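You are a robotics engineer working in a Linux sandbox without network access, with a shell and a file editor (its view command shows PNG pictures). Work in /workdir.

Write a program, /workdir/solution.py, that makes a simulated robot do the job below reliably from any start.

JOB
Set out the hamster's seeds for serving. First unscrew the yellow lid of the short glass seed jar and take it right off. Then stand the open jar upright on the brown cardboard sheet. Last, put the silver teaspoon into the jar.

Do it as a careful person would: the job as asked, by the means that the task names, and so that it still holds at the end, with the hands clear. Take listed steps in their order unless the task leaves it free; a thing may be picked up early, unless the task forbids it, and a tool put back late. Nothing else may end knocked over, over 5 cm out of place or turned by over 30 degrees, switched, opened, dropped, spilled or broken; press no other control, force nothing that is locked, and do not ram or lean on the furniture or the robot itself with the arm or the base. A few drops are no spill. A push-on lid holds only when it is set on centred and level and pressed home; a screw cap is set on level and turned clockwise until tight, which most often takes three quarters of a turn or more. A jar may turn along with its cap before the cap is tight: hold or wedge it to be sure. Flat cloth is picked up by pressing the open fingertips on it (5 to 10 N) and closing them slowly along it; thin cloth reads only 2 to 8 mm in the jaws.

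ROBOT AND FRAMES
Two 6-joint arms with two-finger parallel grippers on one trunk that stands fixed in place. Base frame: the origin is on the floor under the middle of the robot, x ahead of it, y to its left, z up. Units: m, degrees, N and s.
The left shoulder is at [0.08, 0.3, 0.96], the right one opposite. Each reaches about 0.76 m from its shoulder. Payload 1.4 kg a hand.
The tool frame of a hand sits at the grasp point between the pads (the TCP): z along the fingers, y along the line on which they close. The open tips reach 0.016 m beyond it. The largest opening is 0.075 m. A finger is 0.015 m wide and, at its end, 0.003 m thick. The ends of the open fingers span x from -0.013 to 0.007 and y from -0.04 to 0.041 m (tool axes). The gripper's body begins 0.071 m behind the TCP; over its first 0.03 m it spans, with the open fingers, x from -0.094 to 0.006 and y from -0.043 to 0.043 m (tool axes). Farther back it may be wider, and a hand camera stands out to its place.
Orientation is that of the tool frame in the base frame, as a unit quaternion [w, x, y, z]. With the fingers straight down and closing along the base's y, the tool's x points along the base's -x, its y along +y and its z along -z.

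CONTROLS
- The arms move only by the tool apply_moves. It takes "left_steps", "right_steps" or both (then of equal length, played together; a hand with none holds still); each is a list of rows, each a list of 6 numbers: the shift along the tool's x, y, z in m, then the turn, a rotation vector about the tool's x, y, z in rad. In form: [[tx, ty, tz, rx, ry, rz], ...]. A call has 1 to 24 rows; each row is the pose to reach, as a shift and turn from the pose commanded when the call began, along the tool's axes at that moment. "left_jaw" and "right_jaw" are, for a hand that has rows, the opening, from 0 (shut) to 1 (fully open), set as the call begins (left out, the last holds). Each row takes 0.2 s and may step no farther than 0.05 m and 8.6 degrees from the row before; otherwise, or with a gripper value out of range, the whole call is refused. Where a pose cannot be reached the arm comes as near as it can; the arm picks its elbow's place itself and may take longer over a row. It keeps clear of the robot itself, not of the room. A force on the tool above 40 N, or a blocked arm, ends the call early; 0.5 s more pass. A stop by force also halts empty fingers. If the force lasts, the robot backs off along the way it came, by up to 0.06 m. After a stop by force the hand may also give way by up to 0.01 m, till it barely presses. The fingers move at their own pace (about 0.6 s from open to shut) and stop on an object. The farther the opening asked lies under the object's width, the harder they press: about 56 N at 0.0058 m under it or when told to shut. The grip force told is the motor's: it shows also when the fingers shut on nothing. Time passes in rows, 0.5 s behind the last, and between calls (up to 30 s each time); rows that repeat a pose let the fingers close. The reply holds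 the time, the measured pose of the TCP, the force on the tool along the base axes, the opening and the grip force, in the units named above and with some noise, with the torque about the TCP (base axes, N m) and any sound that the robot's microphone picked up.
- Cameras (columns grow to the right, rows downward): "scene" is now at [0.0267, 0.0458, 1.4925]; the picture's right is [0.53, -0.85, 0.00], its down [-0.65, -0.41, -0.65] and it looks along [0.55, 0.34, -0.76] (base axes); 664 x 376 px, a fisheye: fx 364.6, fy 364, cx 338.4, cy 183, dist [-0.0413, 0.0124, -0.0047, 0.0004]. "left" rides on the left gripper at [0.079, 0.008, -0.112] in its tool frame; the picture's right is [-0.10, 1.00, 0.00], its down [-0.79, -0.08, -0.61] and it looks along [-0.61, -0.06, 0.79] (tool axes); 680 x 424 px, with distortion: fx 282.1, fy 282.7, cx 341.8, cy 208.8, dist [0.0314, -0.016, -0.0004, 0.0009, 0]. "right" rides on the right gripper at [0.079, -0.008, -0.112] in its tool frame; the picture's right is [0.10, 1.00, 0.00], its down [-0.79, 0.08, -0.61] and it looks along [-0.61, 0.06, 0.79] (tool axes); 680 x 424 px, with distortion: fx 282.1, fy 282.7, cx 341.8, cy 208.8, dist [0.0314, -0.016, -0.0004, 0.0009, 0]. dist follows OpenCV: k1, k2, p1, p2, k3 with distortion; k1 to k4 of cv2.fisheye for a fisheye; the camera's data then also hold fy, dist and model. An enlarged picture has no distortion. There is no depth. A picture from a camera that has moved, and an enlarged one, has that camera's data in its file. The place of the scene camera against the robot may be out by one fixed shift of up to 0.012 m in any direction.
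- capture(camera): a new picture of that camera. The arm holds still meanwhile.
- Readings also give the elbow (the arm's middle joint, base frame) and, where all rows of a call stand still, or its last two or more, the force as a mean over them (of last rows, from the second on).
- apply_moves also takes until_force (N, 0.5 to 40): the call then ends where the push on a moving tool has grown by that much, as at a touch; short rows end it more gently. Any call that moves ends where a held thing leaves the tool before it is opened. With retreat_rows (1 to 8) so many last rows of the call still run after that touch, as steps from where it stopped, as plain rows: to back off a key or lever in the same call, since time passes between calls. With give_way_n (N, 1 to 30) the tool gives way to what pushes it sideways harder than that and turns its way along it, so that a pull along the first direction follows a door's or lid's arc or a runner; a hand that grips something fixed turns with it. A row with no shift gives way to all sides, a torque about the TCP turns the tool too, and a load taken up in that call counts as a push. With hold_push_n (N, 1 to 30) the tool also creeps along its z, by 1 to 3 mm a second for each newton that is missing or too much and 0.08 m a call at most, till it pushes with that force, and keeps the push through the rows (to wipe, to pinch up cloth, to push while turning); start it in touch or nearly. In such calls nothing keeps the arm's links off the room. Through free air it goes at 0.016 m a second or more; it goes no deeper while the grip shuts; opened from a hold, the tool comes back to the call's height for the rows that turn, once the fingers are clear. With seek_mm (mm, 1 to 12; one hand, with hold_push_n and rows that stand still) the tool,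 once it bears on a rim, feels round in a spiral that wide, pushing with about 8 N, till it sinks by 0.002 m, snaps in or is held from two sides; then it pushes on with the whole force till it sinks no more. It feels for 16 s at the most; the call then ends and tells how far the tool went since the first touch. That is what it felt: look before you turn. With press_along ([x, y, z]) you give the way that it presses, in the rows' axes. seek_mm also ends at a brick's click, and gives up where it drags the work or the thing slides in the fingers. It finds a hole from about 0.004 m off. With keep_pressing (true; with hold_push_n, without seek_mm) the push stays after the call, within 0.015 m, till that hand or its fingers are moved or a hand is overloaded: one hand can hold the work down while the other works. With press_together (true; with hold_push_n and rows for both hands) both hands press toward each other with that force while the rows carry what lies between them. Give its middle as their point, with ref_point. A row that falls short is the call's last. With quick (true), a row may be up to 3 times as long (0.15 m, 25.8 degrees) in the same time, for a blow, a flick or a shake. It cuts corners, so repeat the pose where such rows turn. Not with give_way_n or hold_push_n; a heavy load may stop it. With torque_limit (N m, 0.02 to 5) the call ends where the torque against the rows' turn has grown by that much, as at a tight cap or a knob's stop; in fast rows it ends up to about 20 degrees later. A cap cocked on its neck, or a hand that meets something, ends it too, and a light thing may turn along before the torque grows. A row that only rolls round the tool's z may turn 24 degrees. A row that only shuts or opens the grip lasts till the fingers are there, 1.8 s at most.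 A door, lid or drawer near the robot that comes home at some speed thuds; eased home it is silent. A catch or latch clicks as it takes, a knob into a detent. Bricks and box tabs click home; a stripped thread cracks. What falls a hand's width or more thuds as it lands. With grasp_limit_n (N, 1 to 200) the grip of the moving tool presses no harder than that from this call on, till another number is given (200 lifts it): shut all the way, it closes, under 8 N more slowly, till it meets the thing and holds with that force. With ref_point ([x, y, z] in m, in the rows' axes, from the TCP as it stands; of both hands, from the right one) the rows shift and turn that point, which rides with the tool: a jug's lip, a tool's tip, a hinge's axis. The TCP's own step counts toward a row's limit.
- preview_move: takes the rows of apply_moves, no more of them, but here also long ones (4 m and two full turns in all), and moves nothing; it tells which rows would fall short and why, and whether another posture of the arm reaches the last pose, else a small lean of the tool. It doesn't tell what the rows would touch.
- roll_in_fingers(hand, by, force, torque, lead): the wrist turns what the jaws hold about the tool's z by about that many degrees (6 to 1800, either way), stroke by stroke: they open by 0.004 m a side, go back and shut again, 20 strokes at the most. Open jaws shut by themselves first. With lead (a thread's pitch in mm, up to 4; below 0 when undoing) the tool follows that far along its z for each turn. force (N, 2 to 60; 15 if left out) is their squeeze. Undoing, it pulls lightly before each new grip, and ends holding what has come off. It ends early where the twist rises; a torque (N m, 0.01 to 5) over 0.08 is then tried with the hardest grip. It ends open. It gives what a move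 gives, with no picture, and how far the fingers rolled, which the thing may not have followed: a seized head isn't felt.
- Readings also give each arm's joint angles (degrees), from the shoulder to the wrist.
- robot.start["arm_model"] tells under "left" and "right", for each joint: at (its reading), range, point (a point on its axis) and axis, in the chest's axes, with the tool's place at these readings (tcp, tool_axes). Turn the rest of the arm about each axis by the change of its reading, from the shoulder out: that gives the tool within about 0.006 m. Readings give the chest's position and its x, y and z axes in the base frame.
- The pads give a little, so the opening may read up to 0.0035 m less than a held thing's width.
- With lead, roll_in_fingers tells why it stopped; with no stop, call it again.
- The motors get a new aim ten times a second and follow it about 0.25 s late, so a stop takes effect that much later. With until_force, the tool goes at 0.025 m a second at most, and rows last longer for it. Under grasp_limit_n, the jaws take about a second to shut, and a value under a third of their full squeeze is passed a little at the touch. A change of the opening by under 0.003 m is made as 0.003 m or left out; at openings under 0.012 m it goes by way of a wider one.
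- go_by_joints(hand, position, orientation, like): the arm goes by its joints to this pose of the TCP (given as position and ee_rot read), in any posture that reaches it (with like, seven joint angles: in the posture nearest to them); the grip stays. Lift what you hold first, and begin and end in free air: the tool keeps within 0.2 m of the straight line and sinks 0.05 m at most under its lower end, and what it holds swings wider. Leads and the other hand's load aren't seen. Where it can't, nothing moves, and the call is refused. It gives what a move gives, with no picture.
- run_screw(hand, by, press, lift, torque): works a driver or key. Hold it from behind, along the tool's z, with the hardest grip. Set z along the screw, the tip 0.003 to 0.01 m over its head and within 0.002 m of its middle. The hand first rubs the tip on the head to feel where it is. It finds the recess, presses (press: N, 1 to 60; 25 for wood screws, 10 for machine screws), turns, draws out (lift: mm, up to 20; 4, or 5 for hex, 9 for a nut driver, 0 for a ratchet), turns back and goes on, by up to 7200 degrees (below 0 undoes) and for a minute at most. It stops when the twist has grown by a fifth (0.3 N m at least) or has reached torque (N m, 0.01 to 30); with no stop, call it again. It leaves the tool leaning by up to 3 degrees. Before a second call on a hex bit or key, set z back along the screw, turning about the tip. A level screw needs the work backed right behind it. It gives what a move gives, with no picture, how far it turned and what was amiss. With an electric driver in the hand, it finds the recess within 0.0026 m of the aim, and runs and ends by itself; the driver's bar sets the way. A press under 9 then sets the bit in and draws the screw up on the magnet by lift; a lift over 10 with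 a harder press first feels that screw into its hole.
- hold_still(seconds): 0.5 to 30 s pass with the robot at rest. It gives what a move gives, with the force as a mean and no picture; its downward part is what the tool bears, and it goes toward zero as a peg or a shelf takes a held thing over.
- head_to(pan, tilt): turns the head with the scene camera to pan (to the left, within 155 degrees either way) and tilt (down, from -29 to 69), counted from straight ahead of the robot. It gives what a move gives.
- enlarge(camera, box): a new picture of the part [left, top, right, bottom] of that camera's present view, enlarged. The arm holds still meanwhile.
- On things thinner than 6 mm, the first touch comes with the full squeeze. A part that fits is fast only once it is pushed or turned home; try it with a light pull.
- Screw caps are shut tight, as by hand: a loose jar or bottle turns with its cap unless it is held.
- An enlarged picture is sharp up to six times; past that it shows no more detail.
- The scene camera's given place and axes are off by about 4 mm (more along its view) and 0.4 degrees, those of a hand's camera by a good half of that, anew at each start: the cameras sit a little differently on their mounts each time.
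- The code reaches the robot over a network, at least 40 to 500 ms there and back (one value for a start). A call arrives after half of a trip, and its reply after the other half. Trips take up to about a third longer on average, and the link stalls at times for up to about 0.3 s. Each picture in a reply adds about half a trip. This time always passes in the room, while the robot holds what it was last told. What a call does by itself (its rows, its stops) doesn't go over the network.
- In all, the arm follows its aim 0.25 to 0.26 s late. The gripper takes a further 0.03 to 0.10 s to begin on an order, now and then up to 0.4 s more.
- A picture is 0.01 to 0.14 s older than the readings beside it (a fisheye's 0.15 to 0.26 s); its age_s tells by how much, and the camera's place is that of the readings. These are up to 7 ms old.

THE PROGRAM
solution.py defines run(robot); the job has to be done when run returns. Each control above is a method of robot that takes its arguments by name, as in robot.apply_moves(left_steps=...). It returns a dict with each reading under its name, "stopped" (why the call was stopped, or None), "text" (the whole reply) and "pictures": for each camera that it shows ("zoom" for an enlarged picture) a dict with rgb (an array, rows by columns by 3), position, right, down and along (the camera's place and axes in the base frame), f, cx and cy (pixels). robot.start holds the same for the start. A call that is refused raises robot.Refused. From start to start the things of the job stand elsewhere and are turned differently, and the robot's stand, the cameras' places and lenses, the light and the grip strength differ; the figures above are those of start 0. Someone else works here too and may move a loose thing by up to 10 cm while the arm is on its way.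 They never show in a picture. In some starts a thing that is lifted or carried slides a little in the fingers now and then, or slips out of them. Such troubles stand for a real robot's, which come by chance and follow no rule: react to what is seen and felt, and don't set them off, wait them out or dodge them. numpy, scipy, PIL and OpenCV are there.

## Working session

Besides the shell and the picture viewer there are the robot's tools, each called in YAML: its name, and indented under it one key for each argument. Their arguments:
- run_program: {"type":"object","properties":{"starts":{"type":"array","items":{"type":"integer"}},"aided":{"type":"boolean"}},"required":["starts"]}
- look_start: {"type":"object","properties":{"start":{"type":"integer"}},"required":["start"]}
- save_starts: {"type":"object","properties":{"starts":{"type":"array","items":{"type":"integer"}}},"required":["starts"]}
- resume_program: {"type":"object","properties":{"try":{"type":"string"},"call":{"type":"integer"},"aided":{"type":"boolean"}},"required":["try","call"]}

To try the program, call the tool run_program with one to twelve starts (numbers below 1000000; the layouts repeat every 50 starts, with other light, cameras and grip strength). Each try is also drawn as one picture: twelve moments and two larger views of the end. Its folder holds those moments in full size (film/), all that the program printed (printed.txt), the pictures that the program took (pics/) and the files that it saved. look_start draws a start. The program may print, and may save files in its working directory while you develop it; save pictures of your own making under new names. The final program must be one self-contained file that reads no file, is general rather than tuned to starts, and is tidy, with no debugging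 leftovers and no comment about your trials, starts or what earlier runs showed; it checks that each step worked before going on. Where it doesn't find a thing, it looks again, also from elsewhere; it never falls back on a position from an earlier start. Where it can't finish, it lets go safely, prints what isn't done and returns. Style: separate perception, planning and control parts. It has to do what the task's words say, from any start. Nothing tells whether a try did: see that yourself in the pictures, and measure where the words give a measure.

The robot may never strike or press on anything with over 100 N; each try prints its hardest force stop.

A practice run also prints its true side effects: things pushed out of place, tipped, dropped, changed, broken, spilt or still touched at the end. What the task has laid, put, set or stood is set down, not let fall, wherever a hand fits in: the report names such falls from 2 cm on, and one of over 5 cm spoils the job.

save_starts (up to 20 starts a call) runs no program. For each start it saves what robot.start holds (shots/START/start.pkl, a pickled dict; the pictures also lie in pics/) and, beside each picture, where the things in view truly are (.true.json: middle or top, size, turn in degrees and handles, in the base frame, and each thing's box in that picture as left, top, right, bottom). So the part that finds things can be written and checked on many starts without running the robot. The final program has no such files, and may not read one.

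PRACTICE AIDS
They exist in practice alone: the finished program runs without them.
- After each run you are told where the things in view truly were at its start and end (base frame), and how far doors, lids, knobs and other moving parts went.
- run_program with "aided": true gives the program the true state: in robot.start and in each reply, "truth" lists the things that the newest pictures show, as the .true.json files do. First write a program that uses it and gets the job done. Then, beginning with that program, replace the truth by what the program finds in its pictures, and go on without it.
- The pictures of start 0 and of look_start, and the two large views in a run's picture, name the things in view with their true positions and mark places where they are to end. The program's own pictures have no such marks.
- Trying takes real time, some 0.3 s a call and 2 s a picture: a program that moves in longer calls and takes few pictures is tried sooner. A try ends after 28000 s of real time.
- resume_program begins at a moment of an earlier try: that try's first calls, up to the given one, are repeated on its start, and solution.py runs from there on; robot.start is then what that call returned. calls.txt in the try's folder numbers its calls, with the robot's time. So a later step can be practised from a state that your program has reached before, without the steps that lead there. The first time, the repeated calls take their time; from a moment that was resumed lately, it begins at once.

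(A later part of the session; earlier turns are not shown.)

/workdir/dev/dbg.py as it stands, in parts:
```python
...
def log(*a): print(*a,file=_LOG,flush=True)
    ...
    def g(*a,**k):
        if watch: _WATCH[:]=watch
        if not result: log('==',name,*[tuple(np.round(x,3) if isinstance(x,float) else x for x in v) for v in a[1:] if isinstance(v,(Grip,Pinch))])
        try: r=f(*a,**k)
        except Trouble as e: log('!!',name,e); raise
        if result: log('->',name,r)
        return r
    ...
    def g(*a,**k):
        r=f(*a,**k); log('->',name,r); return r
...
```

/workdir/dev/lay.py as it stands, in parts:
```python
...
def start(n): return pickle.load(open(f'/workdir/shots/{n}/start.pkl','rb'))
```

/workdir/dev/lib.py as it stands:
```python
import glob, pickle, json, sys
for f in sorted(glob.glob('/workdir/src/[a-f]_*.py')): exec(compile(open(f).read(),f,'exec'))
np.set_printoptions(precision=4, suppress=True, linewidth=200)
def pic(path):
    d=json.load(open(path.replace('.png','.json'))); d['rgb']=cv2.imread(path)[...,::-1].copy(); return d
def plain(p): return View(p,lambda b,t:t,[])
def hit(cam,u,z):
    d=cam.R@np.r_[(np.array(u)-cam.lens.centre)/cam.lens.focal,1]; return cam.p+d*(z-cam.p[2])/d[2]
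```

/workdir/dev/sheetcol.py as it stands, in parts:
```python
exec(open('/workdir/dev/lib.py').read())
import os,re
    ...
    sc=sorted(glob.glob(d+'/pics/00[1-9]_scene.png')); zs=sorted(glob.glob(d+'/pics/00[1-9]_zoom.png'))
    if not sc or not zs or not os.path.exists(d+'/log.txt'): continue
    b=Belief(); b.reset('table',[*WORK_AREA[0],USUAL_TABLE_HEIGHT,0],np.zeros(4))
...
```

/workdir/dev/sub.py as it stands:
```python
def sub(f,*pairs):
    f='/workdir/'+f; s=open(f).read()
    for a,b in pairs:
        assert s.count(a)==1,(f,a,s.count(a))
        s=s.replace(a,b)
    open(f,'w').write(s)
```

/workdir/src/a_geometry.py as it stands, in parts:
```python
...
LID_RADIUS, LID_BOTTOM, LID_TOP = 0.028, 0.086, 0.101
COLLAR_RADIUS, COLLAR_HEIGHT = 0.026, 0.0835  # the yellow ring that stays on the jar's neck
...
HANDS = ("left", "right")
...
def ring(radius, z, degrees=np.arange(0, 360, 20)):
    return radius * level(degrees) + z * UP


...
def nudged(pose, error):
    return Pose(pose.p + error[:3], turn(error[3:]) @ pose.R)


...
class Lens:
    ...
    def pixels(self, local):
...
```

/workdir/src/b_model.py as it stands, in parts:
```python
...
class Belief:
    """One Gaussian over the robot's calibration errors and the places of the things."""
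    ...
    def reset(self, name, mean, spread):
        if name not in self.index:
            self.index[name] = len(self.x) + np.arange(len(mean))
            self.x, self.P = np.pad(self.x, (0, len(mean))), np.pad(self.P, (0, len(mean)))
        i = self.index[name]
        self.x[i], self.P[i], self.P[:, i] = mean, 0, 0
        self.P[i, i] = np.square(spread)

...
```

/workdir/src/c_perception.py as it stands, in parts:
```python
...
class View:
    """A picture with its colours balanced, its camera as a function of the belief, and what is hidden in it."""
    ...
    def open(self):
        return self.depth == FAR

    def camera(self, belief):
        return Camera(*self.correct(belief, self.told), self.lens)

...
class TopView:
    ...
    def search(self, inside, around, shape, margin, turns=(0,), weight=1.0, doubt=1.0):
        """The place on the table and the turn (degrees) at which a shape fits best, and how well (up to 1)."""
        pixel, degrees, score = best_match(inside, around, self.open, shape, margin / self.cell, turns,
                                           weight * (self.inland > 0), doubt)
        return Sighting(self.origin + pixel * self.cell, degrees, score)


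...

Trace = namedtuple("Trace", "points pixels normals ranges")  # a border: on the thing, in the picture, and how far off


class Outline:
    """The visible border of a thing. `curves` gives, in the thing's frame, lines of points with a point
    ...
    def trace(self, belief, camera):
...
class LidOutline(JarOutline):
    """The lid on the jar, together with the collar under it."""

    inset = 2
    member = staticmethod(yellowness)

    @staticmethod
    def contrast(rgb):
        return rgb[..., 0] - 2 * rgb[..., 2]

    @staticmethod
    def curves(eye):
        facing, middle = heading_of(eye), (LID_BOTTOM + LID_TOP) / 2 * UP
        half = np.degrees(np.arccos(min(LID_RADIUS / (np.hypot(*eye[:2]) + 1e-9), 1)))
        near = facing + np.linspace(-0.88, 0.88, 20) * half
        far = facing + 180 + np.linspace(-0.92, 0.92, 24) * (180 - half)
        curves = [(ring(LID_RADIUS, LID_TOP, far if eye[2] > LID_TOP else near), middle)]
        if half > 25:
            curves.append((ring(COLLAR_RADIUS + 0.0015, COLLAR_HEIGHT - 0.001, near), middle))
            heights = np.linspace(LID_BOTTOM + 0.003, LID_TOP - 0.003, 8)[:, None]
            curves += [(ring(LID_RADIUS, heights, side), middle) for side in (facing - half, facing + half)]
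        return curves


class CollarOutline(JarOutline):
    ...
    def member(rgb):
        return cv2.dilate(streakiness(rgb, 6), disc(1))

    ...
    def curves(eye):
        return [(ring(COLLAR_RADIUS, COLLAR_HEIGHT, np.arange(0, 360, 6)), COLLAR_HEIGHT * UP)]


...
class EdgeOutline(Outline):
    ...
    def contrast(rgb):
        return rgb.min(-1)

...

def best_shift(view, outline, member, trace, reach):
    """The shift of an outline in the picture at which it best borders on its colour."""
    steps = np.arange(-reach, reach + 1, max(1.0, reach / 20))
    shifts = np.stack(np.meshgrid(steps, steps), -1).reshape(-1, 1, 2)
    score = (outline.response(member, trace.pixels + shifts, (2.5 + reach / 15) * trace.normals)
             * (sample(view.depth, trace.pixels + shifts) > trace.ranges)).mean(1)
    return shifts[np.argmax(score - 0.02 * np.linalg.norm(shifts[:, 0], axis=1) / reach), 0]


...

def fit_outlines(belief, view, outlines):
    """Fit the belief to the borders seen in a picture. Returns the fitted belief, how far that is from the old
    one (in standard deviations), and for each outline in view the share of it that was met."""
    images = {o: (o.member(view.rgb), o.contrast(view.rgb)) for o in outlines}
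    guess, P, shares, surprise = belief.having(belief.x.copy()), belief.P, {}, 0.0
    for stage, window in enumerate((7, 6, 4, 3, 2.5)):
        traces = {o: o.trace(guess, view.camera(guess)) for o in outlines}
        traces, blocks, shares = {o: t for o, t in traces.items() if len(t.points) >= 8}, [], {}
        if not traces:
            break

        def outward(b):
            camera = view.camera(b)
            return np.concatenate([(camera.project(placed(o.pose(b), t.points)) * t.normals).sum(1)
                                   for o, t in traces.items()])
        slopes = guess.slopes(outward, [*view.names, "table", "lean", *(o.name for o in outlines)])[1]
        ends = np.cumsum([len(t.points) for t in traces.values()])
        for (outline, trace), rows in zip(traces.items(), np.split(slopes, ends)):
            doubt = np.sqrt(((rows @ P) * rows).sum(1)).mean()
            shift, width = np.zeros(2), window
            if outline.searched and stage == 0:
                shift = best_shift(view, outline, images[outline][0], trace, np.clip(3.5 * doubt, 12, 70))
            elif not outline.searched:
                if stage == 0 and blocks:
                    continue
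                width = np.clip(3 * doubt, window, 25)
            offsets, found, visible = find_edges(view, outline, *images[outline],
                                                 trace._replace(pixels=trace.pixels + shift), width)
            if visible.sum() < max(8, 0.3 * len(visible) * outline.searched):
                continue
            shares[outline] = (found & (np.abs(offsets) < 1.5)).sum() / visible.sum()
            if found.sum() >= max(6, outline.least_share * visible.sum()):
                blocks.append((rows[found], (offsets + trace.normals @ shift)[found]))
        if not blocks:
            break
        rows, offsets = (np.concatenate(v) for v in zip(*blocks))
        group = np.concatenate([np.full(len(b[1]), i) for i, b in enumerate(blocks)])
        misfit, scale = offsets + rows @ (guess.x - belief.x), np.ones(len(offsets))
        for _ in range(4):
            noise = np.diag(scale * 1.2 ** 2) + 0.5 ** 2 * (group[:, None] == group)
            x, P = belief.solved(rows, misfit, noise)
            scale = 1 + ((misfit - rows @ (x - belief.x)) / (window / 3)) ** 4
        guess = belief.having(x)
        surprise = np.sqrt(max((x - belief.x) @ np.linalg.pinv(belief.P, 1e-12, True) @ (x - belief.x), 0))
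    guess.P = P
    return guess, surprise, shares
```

View /tmp/m.png

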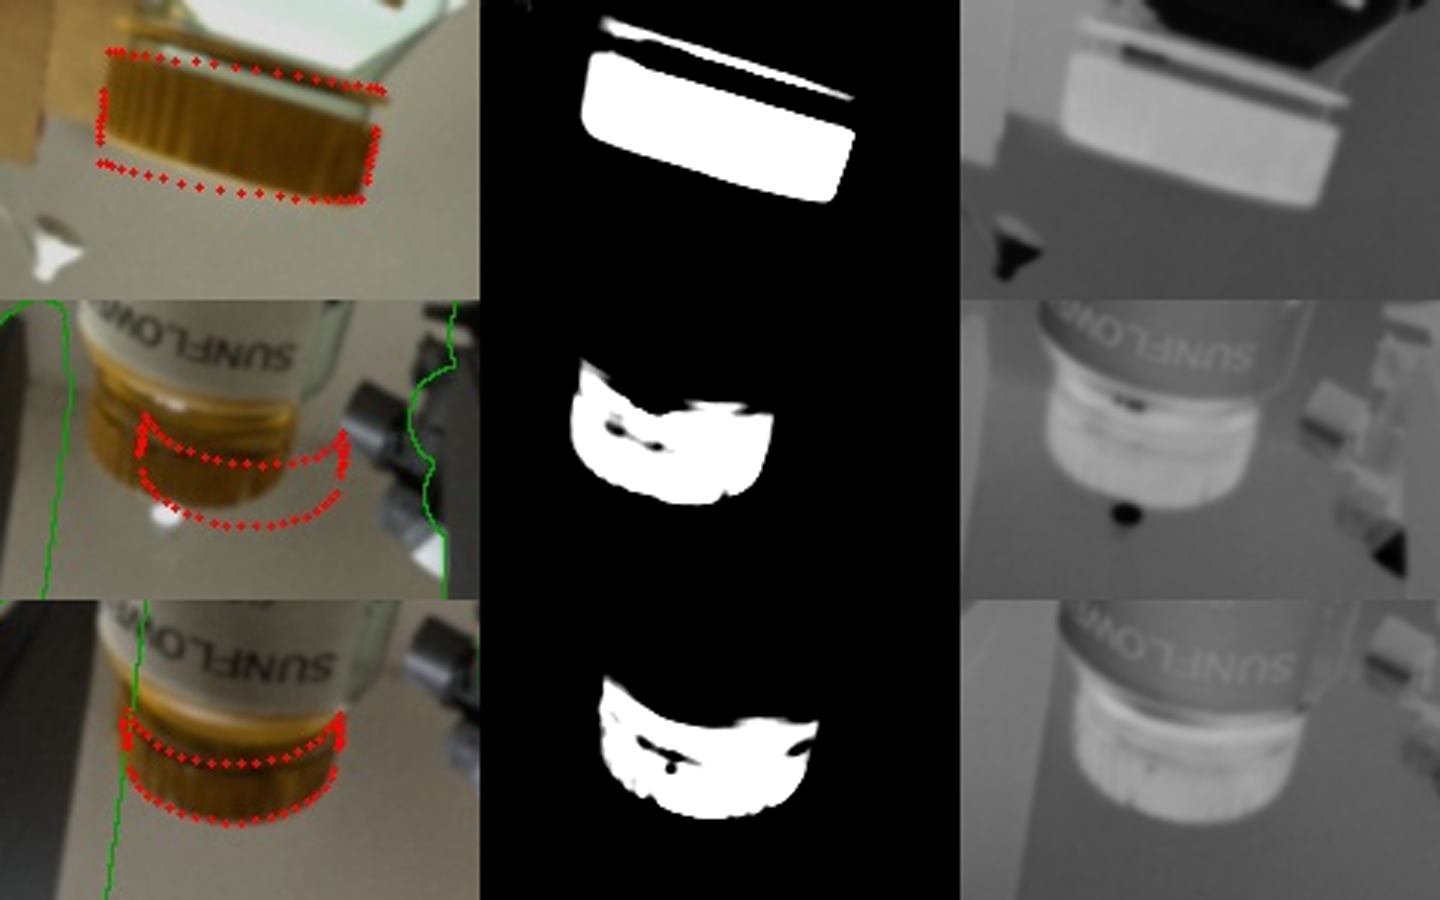

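```bash
cd /workdir; cp -r src bak/src_036; cat > dev/firstlook.py <<'EOF'
exec(open('/workdir/dev/lib.py').read())
import os,re
res={}
for d in sorted(glob.glob('/workdir/runs/029*')+glob.glob('/workdir/runs/03[0124-6]*')):
    if not os.path.exists(d+'/log.txt'): continue
    L=open(d+'/log.txt').read()
    for h in HANDS:
        m=re.search(r'look#\d+ %s s([\d.]+) (.*?) jar\[(\d+) (-?\d+)\]'%h,L)
        ps=[p for p in sorted(glob.glob(d+'/pics/*_%s.png'%h)) if '000_' not in p]
        if not m or not ps or 'jar' not in m[2] or '== lay_down' in L[:m.start()] or f'spoon#' in L[:m.start()].split('== open_jar',1)[-1].replace('spoon#','',9): continue
        b=Belief(); b.reset('table',[0.3,-0.2,.75,0],np.zeros(4)); b.reset('lean',np.zeros(2),np.zeros(2))
        b.reset('jar',[int(m[3])/1000,int(m[4])/1000,0,0],[.003,.003,0,0]); b.reset('c',np.zeros(6),[.008]*3+[.04]*3)
        v=View(pic(ps[0]),lambda b,t:nudged(t,b['c']),['c'])
        o=LidOutline(); g,s,sh=fit_outlines(b,v,[o])
        res[os.path.basename(d)+h]=(sh.get(o,0),s,g['c'].copy())
pickle.dump(res,open(sys.argv[1],'wb'))
print(len(res),np.round(np.percentile([r[0] for r in res.values()],[0,5,10,25,50]),2))
EOF
python3 dev/firstlook.py /tmp/old.pk; python3 - <<'EOF'
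exec(open('dev/sub.py').read())
sub('src/c_perception.py',
('''    """The shift of an outline in the picture at which it best borders on its colour."""
    steps = np.arange(-reach, reach + 1, max(1.0, reach / 20))
    shifts = np.stack(np.meshgrid(steps, steps), -1).reshape(-1, 1, 2)
''','''    """The shifts of an outline's pixels, moved and turned a little as a whole, at which it best borders on its colour."""
    steps = np.arange(-reach, reach + 1, max(1.0, reach / 20))
    moves = np.stack(np.meshgrid(steps, steps), -1).reshape(-1, 1, 2)
    swirl = (trace.pixels - trace.pixels.mean(0))[:, ::-1] * [-1, 1] * np.radians(reach / 8)
    shifts = np.concatenate([moves + part * swirl for part in np.linspace(-1, 1, 5)])
'''),
("""    return shifts[np.argmax(score - 0.02 * np.linalg.norm(shifts[:, 0], axis=1) / reach), 0]
""","""    return shifts[np.argmax(score - 0.02 * np.linalg.norm(shifts, axis=2).mean(1) / reach)]
"""),
("""(offsets + trace.normals @ shift)[found]""","""(offsets + (trace.normals * shift).sum(1))[found]"""))
EOF
python3 dev/firstlook.py /tmp/new.pk; cat > /tmp/cmp.py <<'EOF'
import pickle,numpy as np
a,b=(pickle.load(open(f'/tmp/{n}.pk','rb')) for n in('old','new'))
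for k in sorted(a,key=lambda k:min(a[k][0],b[k][0])):
    d=np.degrees(np.linalg.norm((a[k][2]-b[k][2])[3:]))
    if d>1 or min(a[k][0],b[k][0])<0.56: print(k,f'{a[k][0]:.2f}->{b[k][0]:.2f} s{a[k][1]:.1f}->{b[k][1]:.1f} d{d:.1f}',np.round(np.degrees(a[k][2][3:]),1),np.round(np.degrees(b[k][2][3:]),1))
EOF
python3 /tmp/cmp.py | head -40
```

```text
152 [0.43 0.55 0.58 0.67 0.83]
152 [0.48 0.54 0.57 0.68 0.82]
034_start171left 0.43->0.95 s1.7->1.8 d5.0 [-0.4  2.   0.3] [ 3.1 -1.5 -0.1]
034_start173left 0.47->0.50 s1.2->1.2 d0.1 [ 0.1 -1.7  1.1] [ 0.1 -1.8  1.1]
032_start155right 0.84->0.48 s2.6->1.5 d6.2 [ 0.  -5.2 -1.8] [ 0.1  1.  -1.8]
029_start77right 0.48->0.48 s0.7->0.8 d0.2 [ 0.9 -0.6  0.4] [ 0.9 -0.8  0.4]
035_start207right 0.48->0.48 s0.6->0.7 d0.0 [1.1 0.4 0.2] [1.2 0.4 0.2]
029_start77left 0.52->0.52 s2.0->2.4 d1.3 [-4.2  0.  -0.7] [-4.7 -1.1 -0.8]
034_start172right 0.52->0.52 s2.3->2.3 d0.0 [ 4.1  0.9 -1.6] [ 4.1  0.9 -1.6]
035_start203right 0.58->0.53 s2.3->2.2 d1.2 [-3.2 -0.7  0.4] [-2.  -0.7  0.3]
036_start221right 0.53->0.53 s1.1->1.1 d0.0 [-0.9  0.6 -0. ] [-0.9  0.6 -0. ]
030_start119left 0.55->0.55 s2.3->2.3 d0.0 [-3.3 -2.1 -2.1] [-3.3 -2.1 -2.1]
031_start126right 0.55->0.55 s2.0->2.0 d0.0 [ 1.2 -1.  -1.2] [ 1.2 -1.  -1.2]
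031_start127right 0.57->0.55 s1.6->2.1 d1.0 [ 0.7 -2.   1.3] [ 0.3 -2.8  1.4]
032_start153right 0.55->0.57 s1.7->1.7 d0.0 [-0.7 -0.1 -0.1] [-0.7 -0.1 -0.1]
032_start160right 0.63->0.57 s2.7->2.2 d2.6 [ 2.5 -0.3 -0.3] [-0.1 -0.8 -0.2]
036_start218left 0.60->0.85 s1.7->1.0 d3.6 [-2.5  0.7  0.6] [1.  0.2 0.3]
036_start223left 0.62->0.62 s1.7->2.1 d1.2 [ 2.1 -2.6  1.1] [ 2.2 -3.8  0.9]
035_start209left 0.65->0.93 s2.3->1.6 d2.9 [-0.1 -0.4  0.9] [2.6 0.5 0.9]
034_start176left 0.93->0.68 s1.9->3.0 d4.1 [-0.5 -3.  -0.3] [-4.6 -3.1 -0. ]
036_start215left 0.92->0.72 s1.4->2.2 d4.1 [ 2.3  0.2 -0.9] [-1.6 -0.6 -0.9]
031_start126left 0.75->0.80 s2.5->2.1 d3.9 [-3.7 -2.9 -0.5] [ 0.2 -3.4 -0.8]
```

```bash
cd /workdir; cp bak/src_036/c_perception.py src/; python3 - <<'EOF'
exec(open('dev/sub.py').read())
sub('src/c_perception.py',
('''def best_shift(view, outline, member, trace, reach):
    """The shift of an outline in the picture at which it best borders on its colour."""
    steps = np.arange(-reach, reach + 1, max(1.0, reach / 20))
    shifts = np.stack(np.meshgrid(steps, steps), -1).reshape(-1, 1, 2)
''','''def best_shift(view, outline, member, trace, reach, twist):
    """The shifts in the picture at which an outline, turned by `twist` degrees, best borders on its colour."""
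    steps = np.arange(-reach, reach + 1, max(1.0, reach / 20))
    swirl = (trace.pixels - trace.pixels.mean(0))[:, ::-1] * [-1, 1] * np.radians(twist)
    shifts = np.stack(np.meshgrid(steps, steps), -1).reshape(-1, 1, 2) + swirl
'''),
("""    return shifts[np.argmax(score - 0.02 * np.linalg.norm(shifts[:, 0], axis=1) / reach), 0]
""","""    return shifts[np.argmax(score - 0.02 * np.linalg.norm(shifts.mean(1), axis=1) / reach)]
"""),
("""(offsets + trace.normals @ shift)[found]""","""(offsets + (trace.normals * shift).sum(1))[found]"""),
('''def fit_outlines(belief, view, outlines):
    """Fit the belief to the borders seen in a picture. Returns the fitted belief, how far that is from the old
    one (in standard deviations), and for each outline in view the share of it that was met."""
    images = {o: (o.member(view.rgb), o.contrast(view.rgb)) for o in outlines}
    guess, P''','''def fit_outlines(belief, view, outlines):
    """Fit the belief to the borders seen in a picture. Several rolls of the camera are tried to begin with,
    since borders that run close together are easily taken for each other."""
    images = {o: (o.member(view.rgb), o.contrast(view.rgb)) for o in outlines}
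    fits = [fit_once(belief, view, images, twist) for twist in (0, -4, 4, -8, 8)]
    return max(fits, key=lambda fit: sum(share - 0.5 for share in fit.shares.values()) - (fit.surprise / 12) ** 2)


def fit_once(belief, view, images, twist):
    guess, P'''),
("""for o in outlines}
        traces, blocks""","""for o in images}
        traces, blocks"""),
("""*(o.name for o in outlines)])[1]""","""*(o.name for o in images)])[1]"""),
("""np.clip(3.5 * doubt, 12, 70))""","""np.clip(3.5 * doubt, 12, 70), twist)"""),
("""    return guess, surprise, shares
""","""    return Fit(guess, surprise, shares)
"""),
("""in the picture, and how far off
""","""in the picture, and how far off
# A fitted belief, its distance from the old one in standard deviations, and the share met of each outline in view.
Fit = namedtuple("Fit", "belief surprise shares")
"""))
EOF
time python3 dev/firstlook.py /tmp/new.pk; python3 /tmp/cmp.py | head -50
```

```text
152 [0.48 0.63 0.67 0.78 0.87]
034_start171left 0.43->0.95 s1.7->1.8 d5.0 [-0.4  2.   0.3] [ 3.1 -1.4 -0.1]
034_start173left 0.47->0.88 s1.2->1.7 d2.2 [ 0.1 -1.7  1.1] [ 1.6 -3.3  0.7]
029_start77right 0.48->0.48 s0.7->0.7 d0.1 [ 0.9 -0.6  0.4] [ 0.9 -0.5  0.4]
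035_start207right 0.48->0.97 s0.6->0.8 d1.1 [1.1 0.4 0.2] [0.4 1.2 0.3]
029_start77left 0.52->0.93 s2.0->1.9 d4.1 [-4.2  0.  -0.7] [-1.  -2.5 -1. ]
034_start172right 0.52->0.57 s2.3->2.3 d0.2 [ 4.1  0.9 -1.6] [ 4.   0.8 -1.6]
036_start221right 0.53->0.55 s1.1->1.4 d0.8 [-0.9  0.6 -0. ] [-1.  -0.2 -0. ]
030_start119left 0.55->0.93 s2.3->1.7 d4.1 [-3.3 -2.1 -2.1] [-1.1  1.3 -1.7]
031_start126right 0.55->0.88 s2.0->1.2 d3.3 [ 1.2 -1.  -1.2] [-0.8  1.7 -1.1]
032_start153right 0.55->0.57 s1.7->1.7 d0.0 [-0.7 -0.1 -0.1] [-0.7 -0.1 -0.1]
034_start169right 0.57->0.90 s1.9->1.8 d3.4 [-0.8 -0.1 -1.1] [-1.2  3.2 -1.1]
030_start113left 0.58->0.83 s2.4->1.9 d4.5 [-2.2  0.7  2.2] [ 2.2 -0.5  2. ]
030_start119right 0.58->0.90 s2.3->2.4 d4.7 [ 1.3  0.3 -1. ] [-1.3  4.3 -0.9]
035_start203right 0.58->0.70 s2.3->2.3 d7.8 [-3.2 -0.7  0.4] [ 2.6  4.5 -0.2]
029_start109left 0.60->0.82 s2.0->1.7 d3.7 [-0.5  0.4  0.8] [3.2 0.6 0.7]
030_start122right 0.60->0.88 s2.2->0.8 d4.7 [ 3.6 -0.4 -1.5] [-1.   0.1 -1. ]
036_start218left 0.60->0.87 s1.7->1.0 d3.6 [-2.5  0.7  0.6] [1.  0.1 0.3]
029_start105left 0.62->0.95 s2.5->1.9 d5.4 [ 0.2 -5.1  1.4] [ 2.  -0.   2.2]
036_start215right 0.62->0.70 s1.2->2.0 d2.3 [-0.7  1.3 -0.8] [ 0.5  3.2 -0.9]
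036_start223left 0.62->0.93 s1.7->3.4 d3.4 [ 2.1 -2.6  1.1] [ 4.3 -5.2  0.6]
029_start108right 0.63->0.67 s2.9->2.8 d1.2 [ 0.6  4.9 -0.5] [-0.4  5.5 -0.4]
030_start118right 0.63->0.67 s2.0->1.7 d1.2 [ 2.5 -0.9  0.1] [ 1.3 -1.3  0.2]
035_start209left 0.65->0.93 s2.3->1.6 d2.9 [-0.1 -0.4  0.9] [2.6 0.5 0.9]
034_start167left 0.67->0.93 s3.1->1.9 d4.4 [-4.2 -4.5 -0.8] [-0.  -3.1 -0.8]
030_start117right 0.72->0.82 s3.5->1.0 d9.2 [ 7.1  2.4 -1.9] [-1.8  0.1 -1.1]
029_start107right 0.73->0.93 s0.9->1.0 d1.5 [1.  0.3 1.1] [0.2 1.6 1.1]
031_start126left 0.75->0.82 s2.5->2.1 d3.9 [-3.7 -2.9 -0.5] [ 0.2 -3.3 -0.8]
035_start203left 0.95->0.97 s2.6->2.3 d1.5 [ 0.7 -2.7 -2.6] [ 0.5 -1.2 -2.3]
real	0m16.684s
user	0m17.164s
sys	0m0.360s
```

```bash
cd /workdir; python3 - <<'EOF'
s=open('dev/firstlook.py').read()
s=s.replace("res={}","res={}; ims=[]").replace("pickle.dump(res","ims.sort(key=lambda x:x[0]); ims=[i for _,i in ims[:12]]; cv2.imwrite('/tmp/m.png',np.vstack([np.hstack(ims[i:i+4]) for i in (0,4,8)]))\npickle.dump(res")
s=s.replace("        res[os","""        u=o.trace(g,v.camera(g)).pixels; im=np.clip(v.rgb*220,0,255).astype(np.uint8)[...,::-1]; c=u.mean(0)
        M=np.array([[2.5,0,160-2.5*c[0]],[0,2.5,100-2.5*c[1]]]); im=cv2.warpAffine(np.ascontiguousarray(im),M,(320,200),flags=cv2.INTER_CUBIC)
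        for p in u: cv2.circle(im,tuple(int(round(x)) for x in M@np.r_[p,1]),1,(255,0,0),-1)
        cv2.putText(im,os.path.basename(d)[9:]+h[0]+' %.2f'%sh.get(o,0),(2,195),0,.5,(0,0,255),1); ims.append((sh.get(o,0)-('start220' in d and h=='right'),im))
        res[os""")
open('dev/firstlook.py','w').write(s)
EOF
python3 dev/firstlook.py /tmp/new.pk
```

```text
152 [0.48 0.63 0.67 0.78 0.87]
```

View /tmp/m.png

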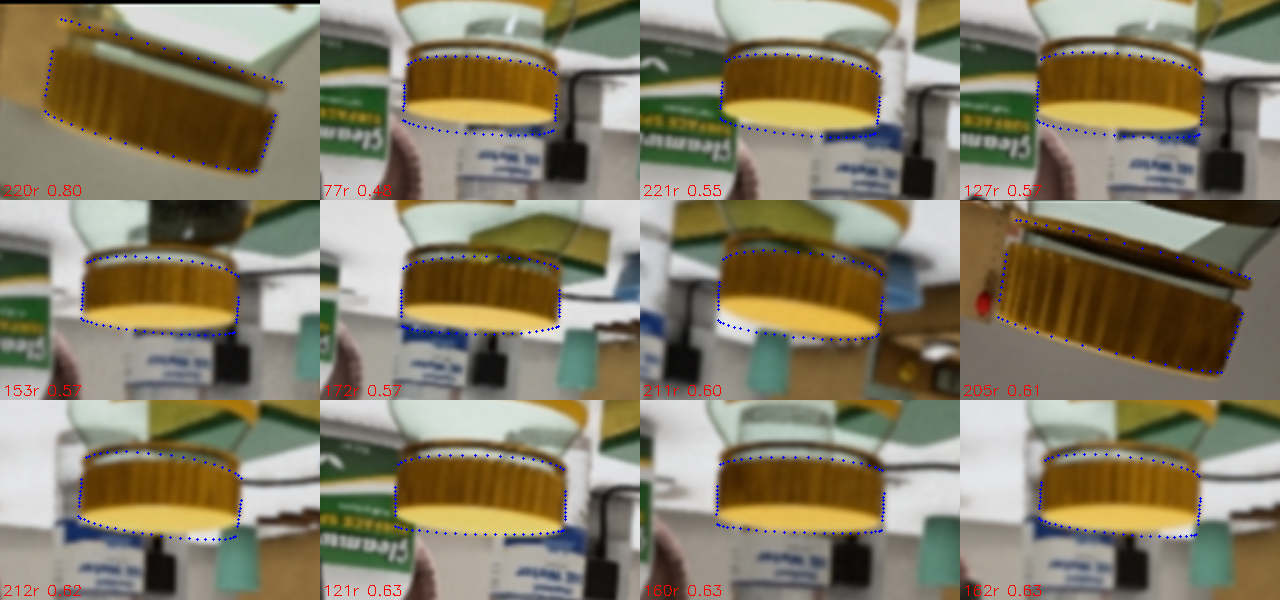

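```bash
cd /workdir; cp /tmp/new.pk /tmp/old.pk; python3 - <<'EOF'
exec(open('dev/sub.py').read())
sub('src/c_perception.py',
('''            curves.append((ring(COLLAR_RADIUS + 0.0015, COLLAR_HEIGHT - 0.001, near), middle))
''','''            gap_shows = abs(eye[2] - LID_BOTTOM) < 0.4 * (np.hypot(*eye[:2]) - LID_RADIUS)
            lowest = (LID_RADIUS, LID_BOTTOM) if gap_shows else (COLLAR_RADIUS + 0.0015, COLLAR_HEIGHT - 0.001)
            curves.append((ring(*lowest, near), middle))
'''),
('''    """The lid on the jar, together with the collar under it."""''','''    """The lid on the jar, together with the collar under it unless the gap between them shows."""'''))
EOF
python3 dev/firstlook.py /tmp/new.pk
```

```text
152 [0.58 0.75 0.77 0.82 0.87]
```

View /tmp/m.png

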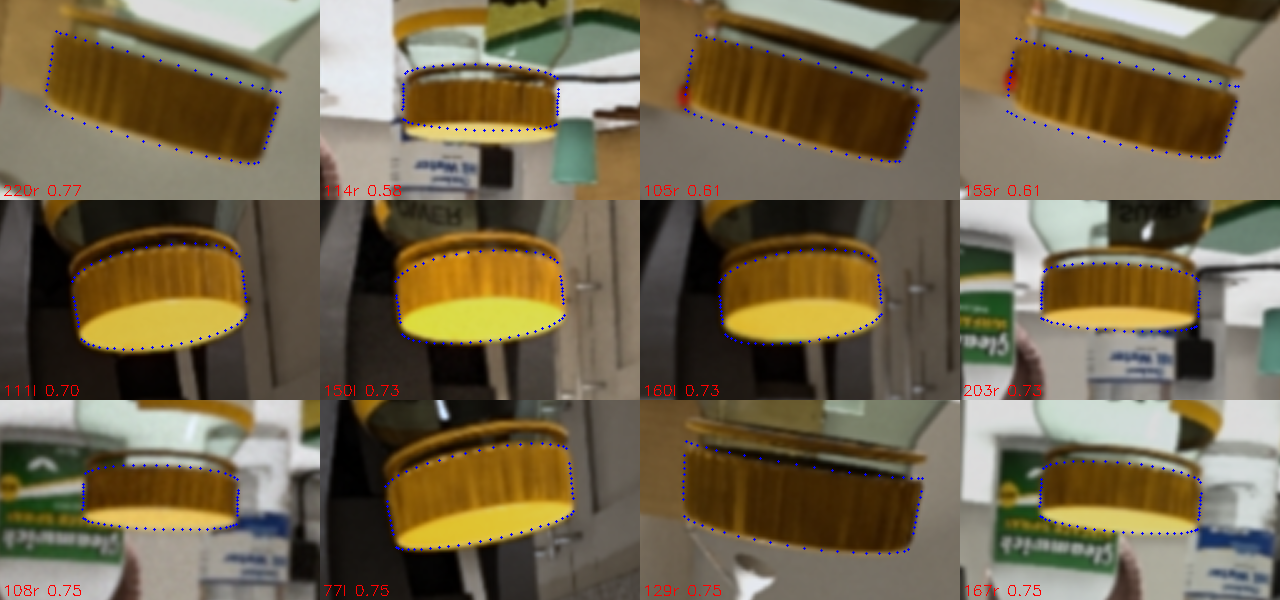

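```bash
cd /workdir && wc -l src/* && cat src/b_model.py
```

```text
  212 src/a_geometry.py
  167 src/b_model.py
  481 src/c_perception.py
  426 src/d_planning.py
  168 src/e_control.py
  542 src/f_job.py
 1996 total


# ======================================================================= shapes

def box(xs, ys, zs):
    return np.array(list(itertools.product(xs, ys, zs)))


def hand_parts(opening):
    """Convex parts of a gripper, as corner points in its tool frame."""
    parts = [box((-0.094, 0.004), (-0.047, 0.047), (-0.1, -0.068))]
    for side in (-1, 1):
        sections = [box((top, 0.006), side * (opening / 2 + np.array([0, thick])), [z]) for z, top, thick in
                    ((0.016, -0.011, 0.003), (-0.042, -0.054, 0.02), (-0.062, -0.094, 0.027), (-0.072, -0.094, 0.027))]
        parts += [np.vstack(sections[:2]), np.vstack(sections[1:])]
    return parts


@functools.lru_cache(64)
def hand_balls(opening):
    """Balls (x, y, z, radius) in the tool frame that cover a gripper, its camera and its wrist."""
    balls = [(0.079, 0, -0.112, 0.02), (0.04, 0, -0.122, 0.012), (-0.044, 0, -0.115, 0.036),
             (-0.044, 0, -0.167, 0.04)]
    balls += [(x, y, -0.082, 0.014) for x in (-0.082, -0.044, -0.005) for y in (-0.034, 0, 0.034)]
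    for side in (-1, 1):
        for z, xs, thick in ((0.012, (-0.008, 0.003), 0.004), (-0.012, (-0.025, 0.002), 0.009),
                             (-0.036, (-0.046, -0.022, 0.002), 0.016), (-0.05, (-0.066, 0.002), 0.021),
                             (-0.065, (-0.09, -0.068, -0.044, -0.02, 0.002), 0.025)):
            balls += [(x, side * (opening / 2 + y), z, 0.004) for x in xs for y in {0.003, thick - 0.001}]
    return np.array(balls)


def arm_balls(kinematics, q):
    """Balls (x, y, z, radius) in the base frame that cover an arm's links."""
    points = kinematics.chain(q)[1]
    centres = np.vstack([np.linspace(points[1], points[2], 8), np.linspace(points[2], points[3], 8)])
    radii = np.r_[np.linspace(0.04, 0.055, 8), np.linspace(0.055, 0.045, 8)]
    return np.vstack([np.c_[centres, radii], [*points[4], 0.04]])


def spoon_parts():
    sections = [box([along], (-half, half), (z - 0.001, z + 0.001)) for along, half, z in SPOON_PROFILE]
    return ([np.vstack(pair) for pair in zip(sections[:5], sections[1:6])]
            + [np.vstack([*sections[5:], box((0.036, 0.056), (0.0,), (0.002,))])])


SHAPES = {  # convex parts of each thing in its own frame, whose origin is on the surface it stands on
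    "jar": [np.vstack([ring(JAR_RADIUS, 0), ring(JAR_RADIUS, 0.075), ring(LID_RADIUS, LID_TOP)])],
    "open jar": [np.vstack([ring(JAR_RADIUS, 0), ring(JAR_RADIUS, 0.07), ring(COLLAR_RADIUS, COLLAR_HEIGHT)])],
    "lid": [np.vstack([ring(LID_RADIUS, 0), ring(LID_RADIUS, LID_TOP - LID_BOTTOM)])],
    "sheet": [box((-1, 1), (-1, 1), (0, 1)) * at(SHEET_SIZE / 2, SHEET_THICKNESS)],
    "spoon": spoon_parts(),
}
SPOON_BALLS = np.array([(along, 0, z, half) for along, half, z in SPOON_PROFILE])


def beyond_sheet(sheet, point):
    """How far a point lies outside the border of a sheet with this pose (below zero: inside)."""
    outside = np.abs(within(sheet, point)[:2]) - SHEET_SIZE / 2
    return np.linalg.norm(np.maximum(outside, 0)) + min(outside.max(), 0)


# ======================================================================= estimation

class Belief:
    """One Gaussian over the robot's calibration errors and the places of the things."""

    def __init__(self):
        self.x, self.P, self.index = np.zeros(0), np.zeros((0, 0)), {}

    def __getitem__(self, name):
        return self.x[self.index[name]]

    def having(self, x):
        other = Belief()
        other.x, other.P, other.index = x, self.P, self.index
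        return other

    def pose(self, name):
        """Where a thing stands. The table's entry is the x, y and z of its near right corner and its turn;
        the entry of a thing on it is x, y, the height over the table and its turn."""
        x, y, z, yaw = self[name]
        return Pose(np.array([x, y, z + (name != "table") * self["table"][2]]), turn(yaw * UP))

    def reset(self, name, mean, spread):
        if name not in self.index:
            self.index[name] = len(self.x) + np.arange(len(mean))
            self.x, self.P = np.pad(self.x, (0, len(mean))), np.pad(self.P, (0, len(mean)))
        i = self.index[name]
        self.x[i], self.P[i], self.P[:, i] = mean, 0, 0
        self.P[i, i] = np.square(spread)

    def loosen(self, name, spread, keep=1.0):
        """Let an entry drift: it keeps that share of its value and gains that much spread."""
        i = self.index[name]
        self.x[i] *= keep
        self.P[i] *= keep
        self.P[:, i] *= keep
        self.P[i, i] += np.square(spread)

    def slopes(self, function, names):
        """The value of function(belief) and its derivatives by the named entries."""
        value = function(self)
        slopes = np.zeros((len(value), len(self.x)))
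        for i in np.concatenate([self.index[name] for name in set(names)]):
            x = self.x.copy()
            x[i] += 1e-5
            slopes[:, i] = (function(self.having(x)) - value) / 1e-5
        return value, slopes

    def solved(self, slopes, misfit, noise):
        """Mean and covariance after measuring slopes @ (x - mean) = misfit."""
        gain = np.linalg.solve(slopes @ self.P @ slopes.T + noise, slopes @ self.P).T
        P = self.P - gain @ slopes @ self.P
        return self.x + gain @ misfit, (P + P.T) / 2

    def require(self, function, names, spread):
        """Take in that function(belief) is zero, give or take spread."""
        value, slopes = self.slopes(function, names)
        self.x, self.P = self.solved(slopes, -value, np.diag(np.square(spread) * np.ones(len(value))))


class ArmModel:
    """Relates an arm's readings to where its tool truly is: joint offsets, sag and a local rest."""

    OFFSET_SPREAD = np.radians([0.8, 0.8, 0.8, 2.5, 2.0, 1.5])
    SAG = np.radians([0.0, 0.08, 0.08, 0.6, 0.6, 0.6])
    MOUNT_SPREAD = np.array([0.0012] * 3 + [0.0025] * 3)
    REST_SPREAD = np.array([0.0015] * 3 + [0.005] * 3)

    def __init__(self, name, kinematics, belief):
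        self.kinematics = kinematics
        self.names = self.offsets, self.sag, self.rest, self.mount = [
            f"{name} {part}" for part in ("offsets", "sag", "rest", "mount")]
        belief.reset(self.offsets, np.zeros(6), self.OFFSET_SPREAD)
        belief.reset(self.sag, np.ones(6), np.full(6, 0.5))
        belief.reset(self.rest, np.zeros(6), self.REST_SPREAD)
        belief.reset(self.mount, np.zeros(6), self.MOUNT_SPREAD)

    def joint_errors(self, belief, torques):
        return np.degrees(belief[self.offsets] + belief[self.sag] * self.SAG * torques)

    def corrector(self, q, read):
        """A function from a belief to the true pose of the tool for these readings."""
        torques, ideal = self.kinematics.weight_torques(q), self.kinematics.forward(q)

        def true_pose(belief):
            bent = self.kinematics.forward(q + self.joint_errors(belief, torques))
            return nudged(Pose(read.p + bent.p - ideal.p, bent.R @ ideal.R.T @ read.R), belief[self.rest])
        return true_pose

    def joints_for(self, belief, pose):
        """The joint readings at which the tool truly has this pose, and their slack to the limits."""
        q, slack = self.kinematics.inverse(nudged(pose, -belief[self.rest]))
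        q = q - self.joint_errors(belief, self.kinematics.weight_torques(q))
        low, high = self.kinematics.limits.T
        return q, min(slack, (q - low).min(), (high - q).min())

    def sweep(self, a, b):
        """Postures from a (left out) to b, close enough together for one row each."""
        poses = [self.kinematics.forward(q) for q in np.linspace(a, b, 7)]
        distance, angle = 6 * np.max([gap(*pair) for pair in zip(poses, poses[1:])], axis=0)
        return list(np.linspace(a, b, int(max(distance / 0.028, angle / 5, np.abs(b - a).max() / 6)) + 2)[1:])

    def travelled(self, belief, degrees):
        keep = np.exp(-degrees / 60)
        belief.loosen(self.rest, self.REST_SPREAD * np.sqrt(1 - keep ** 2), keep)
```

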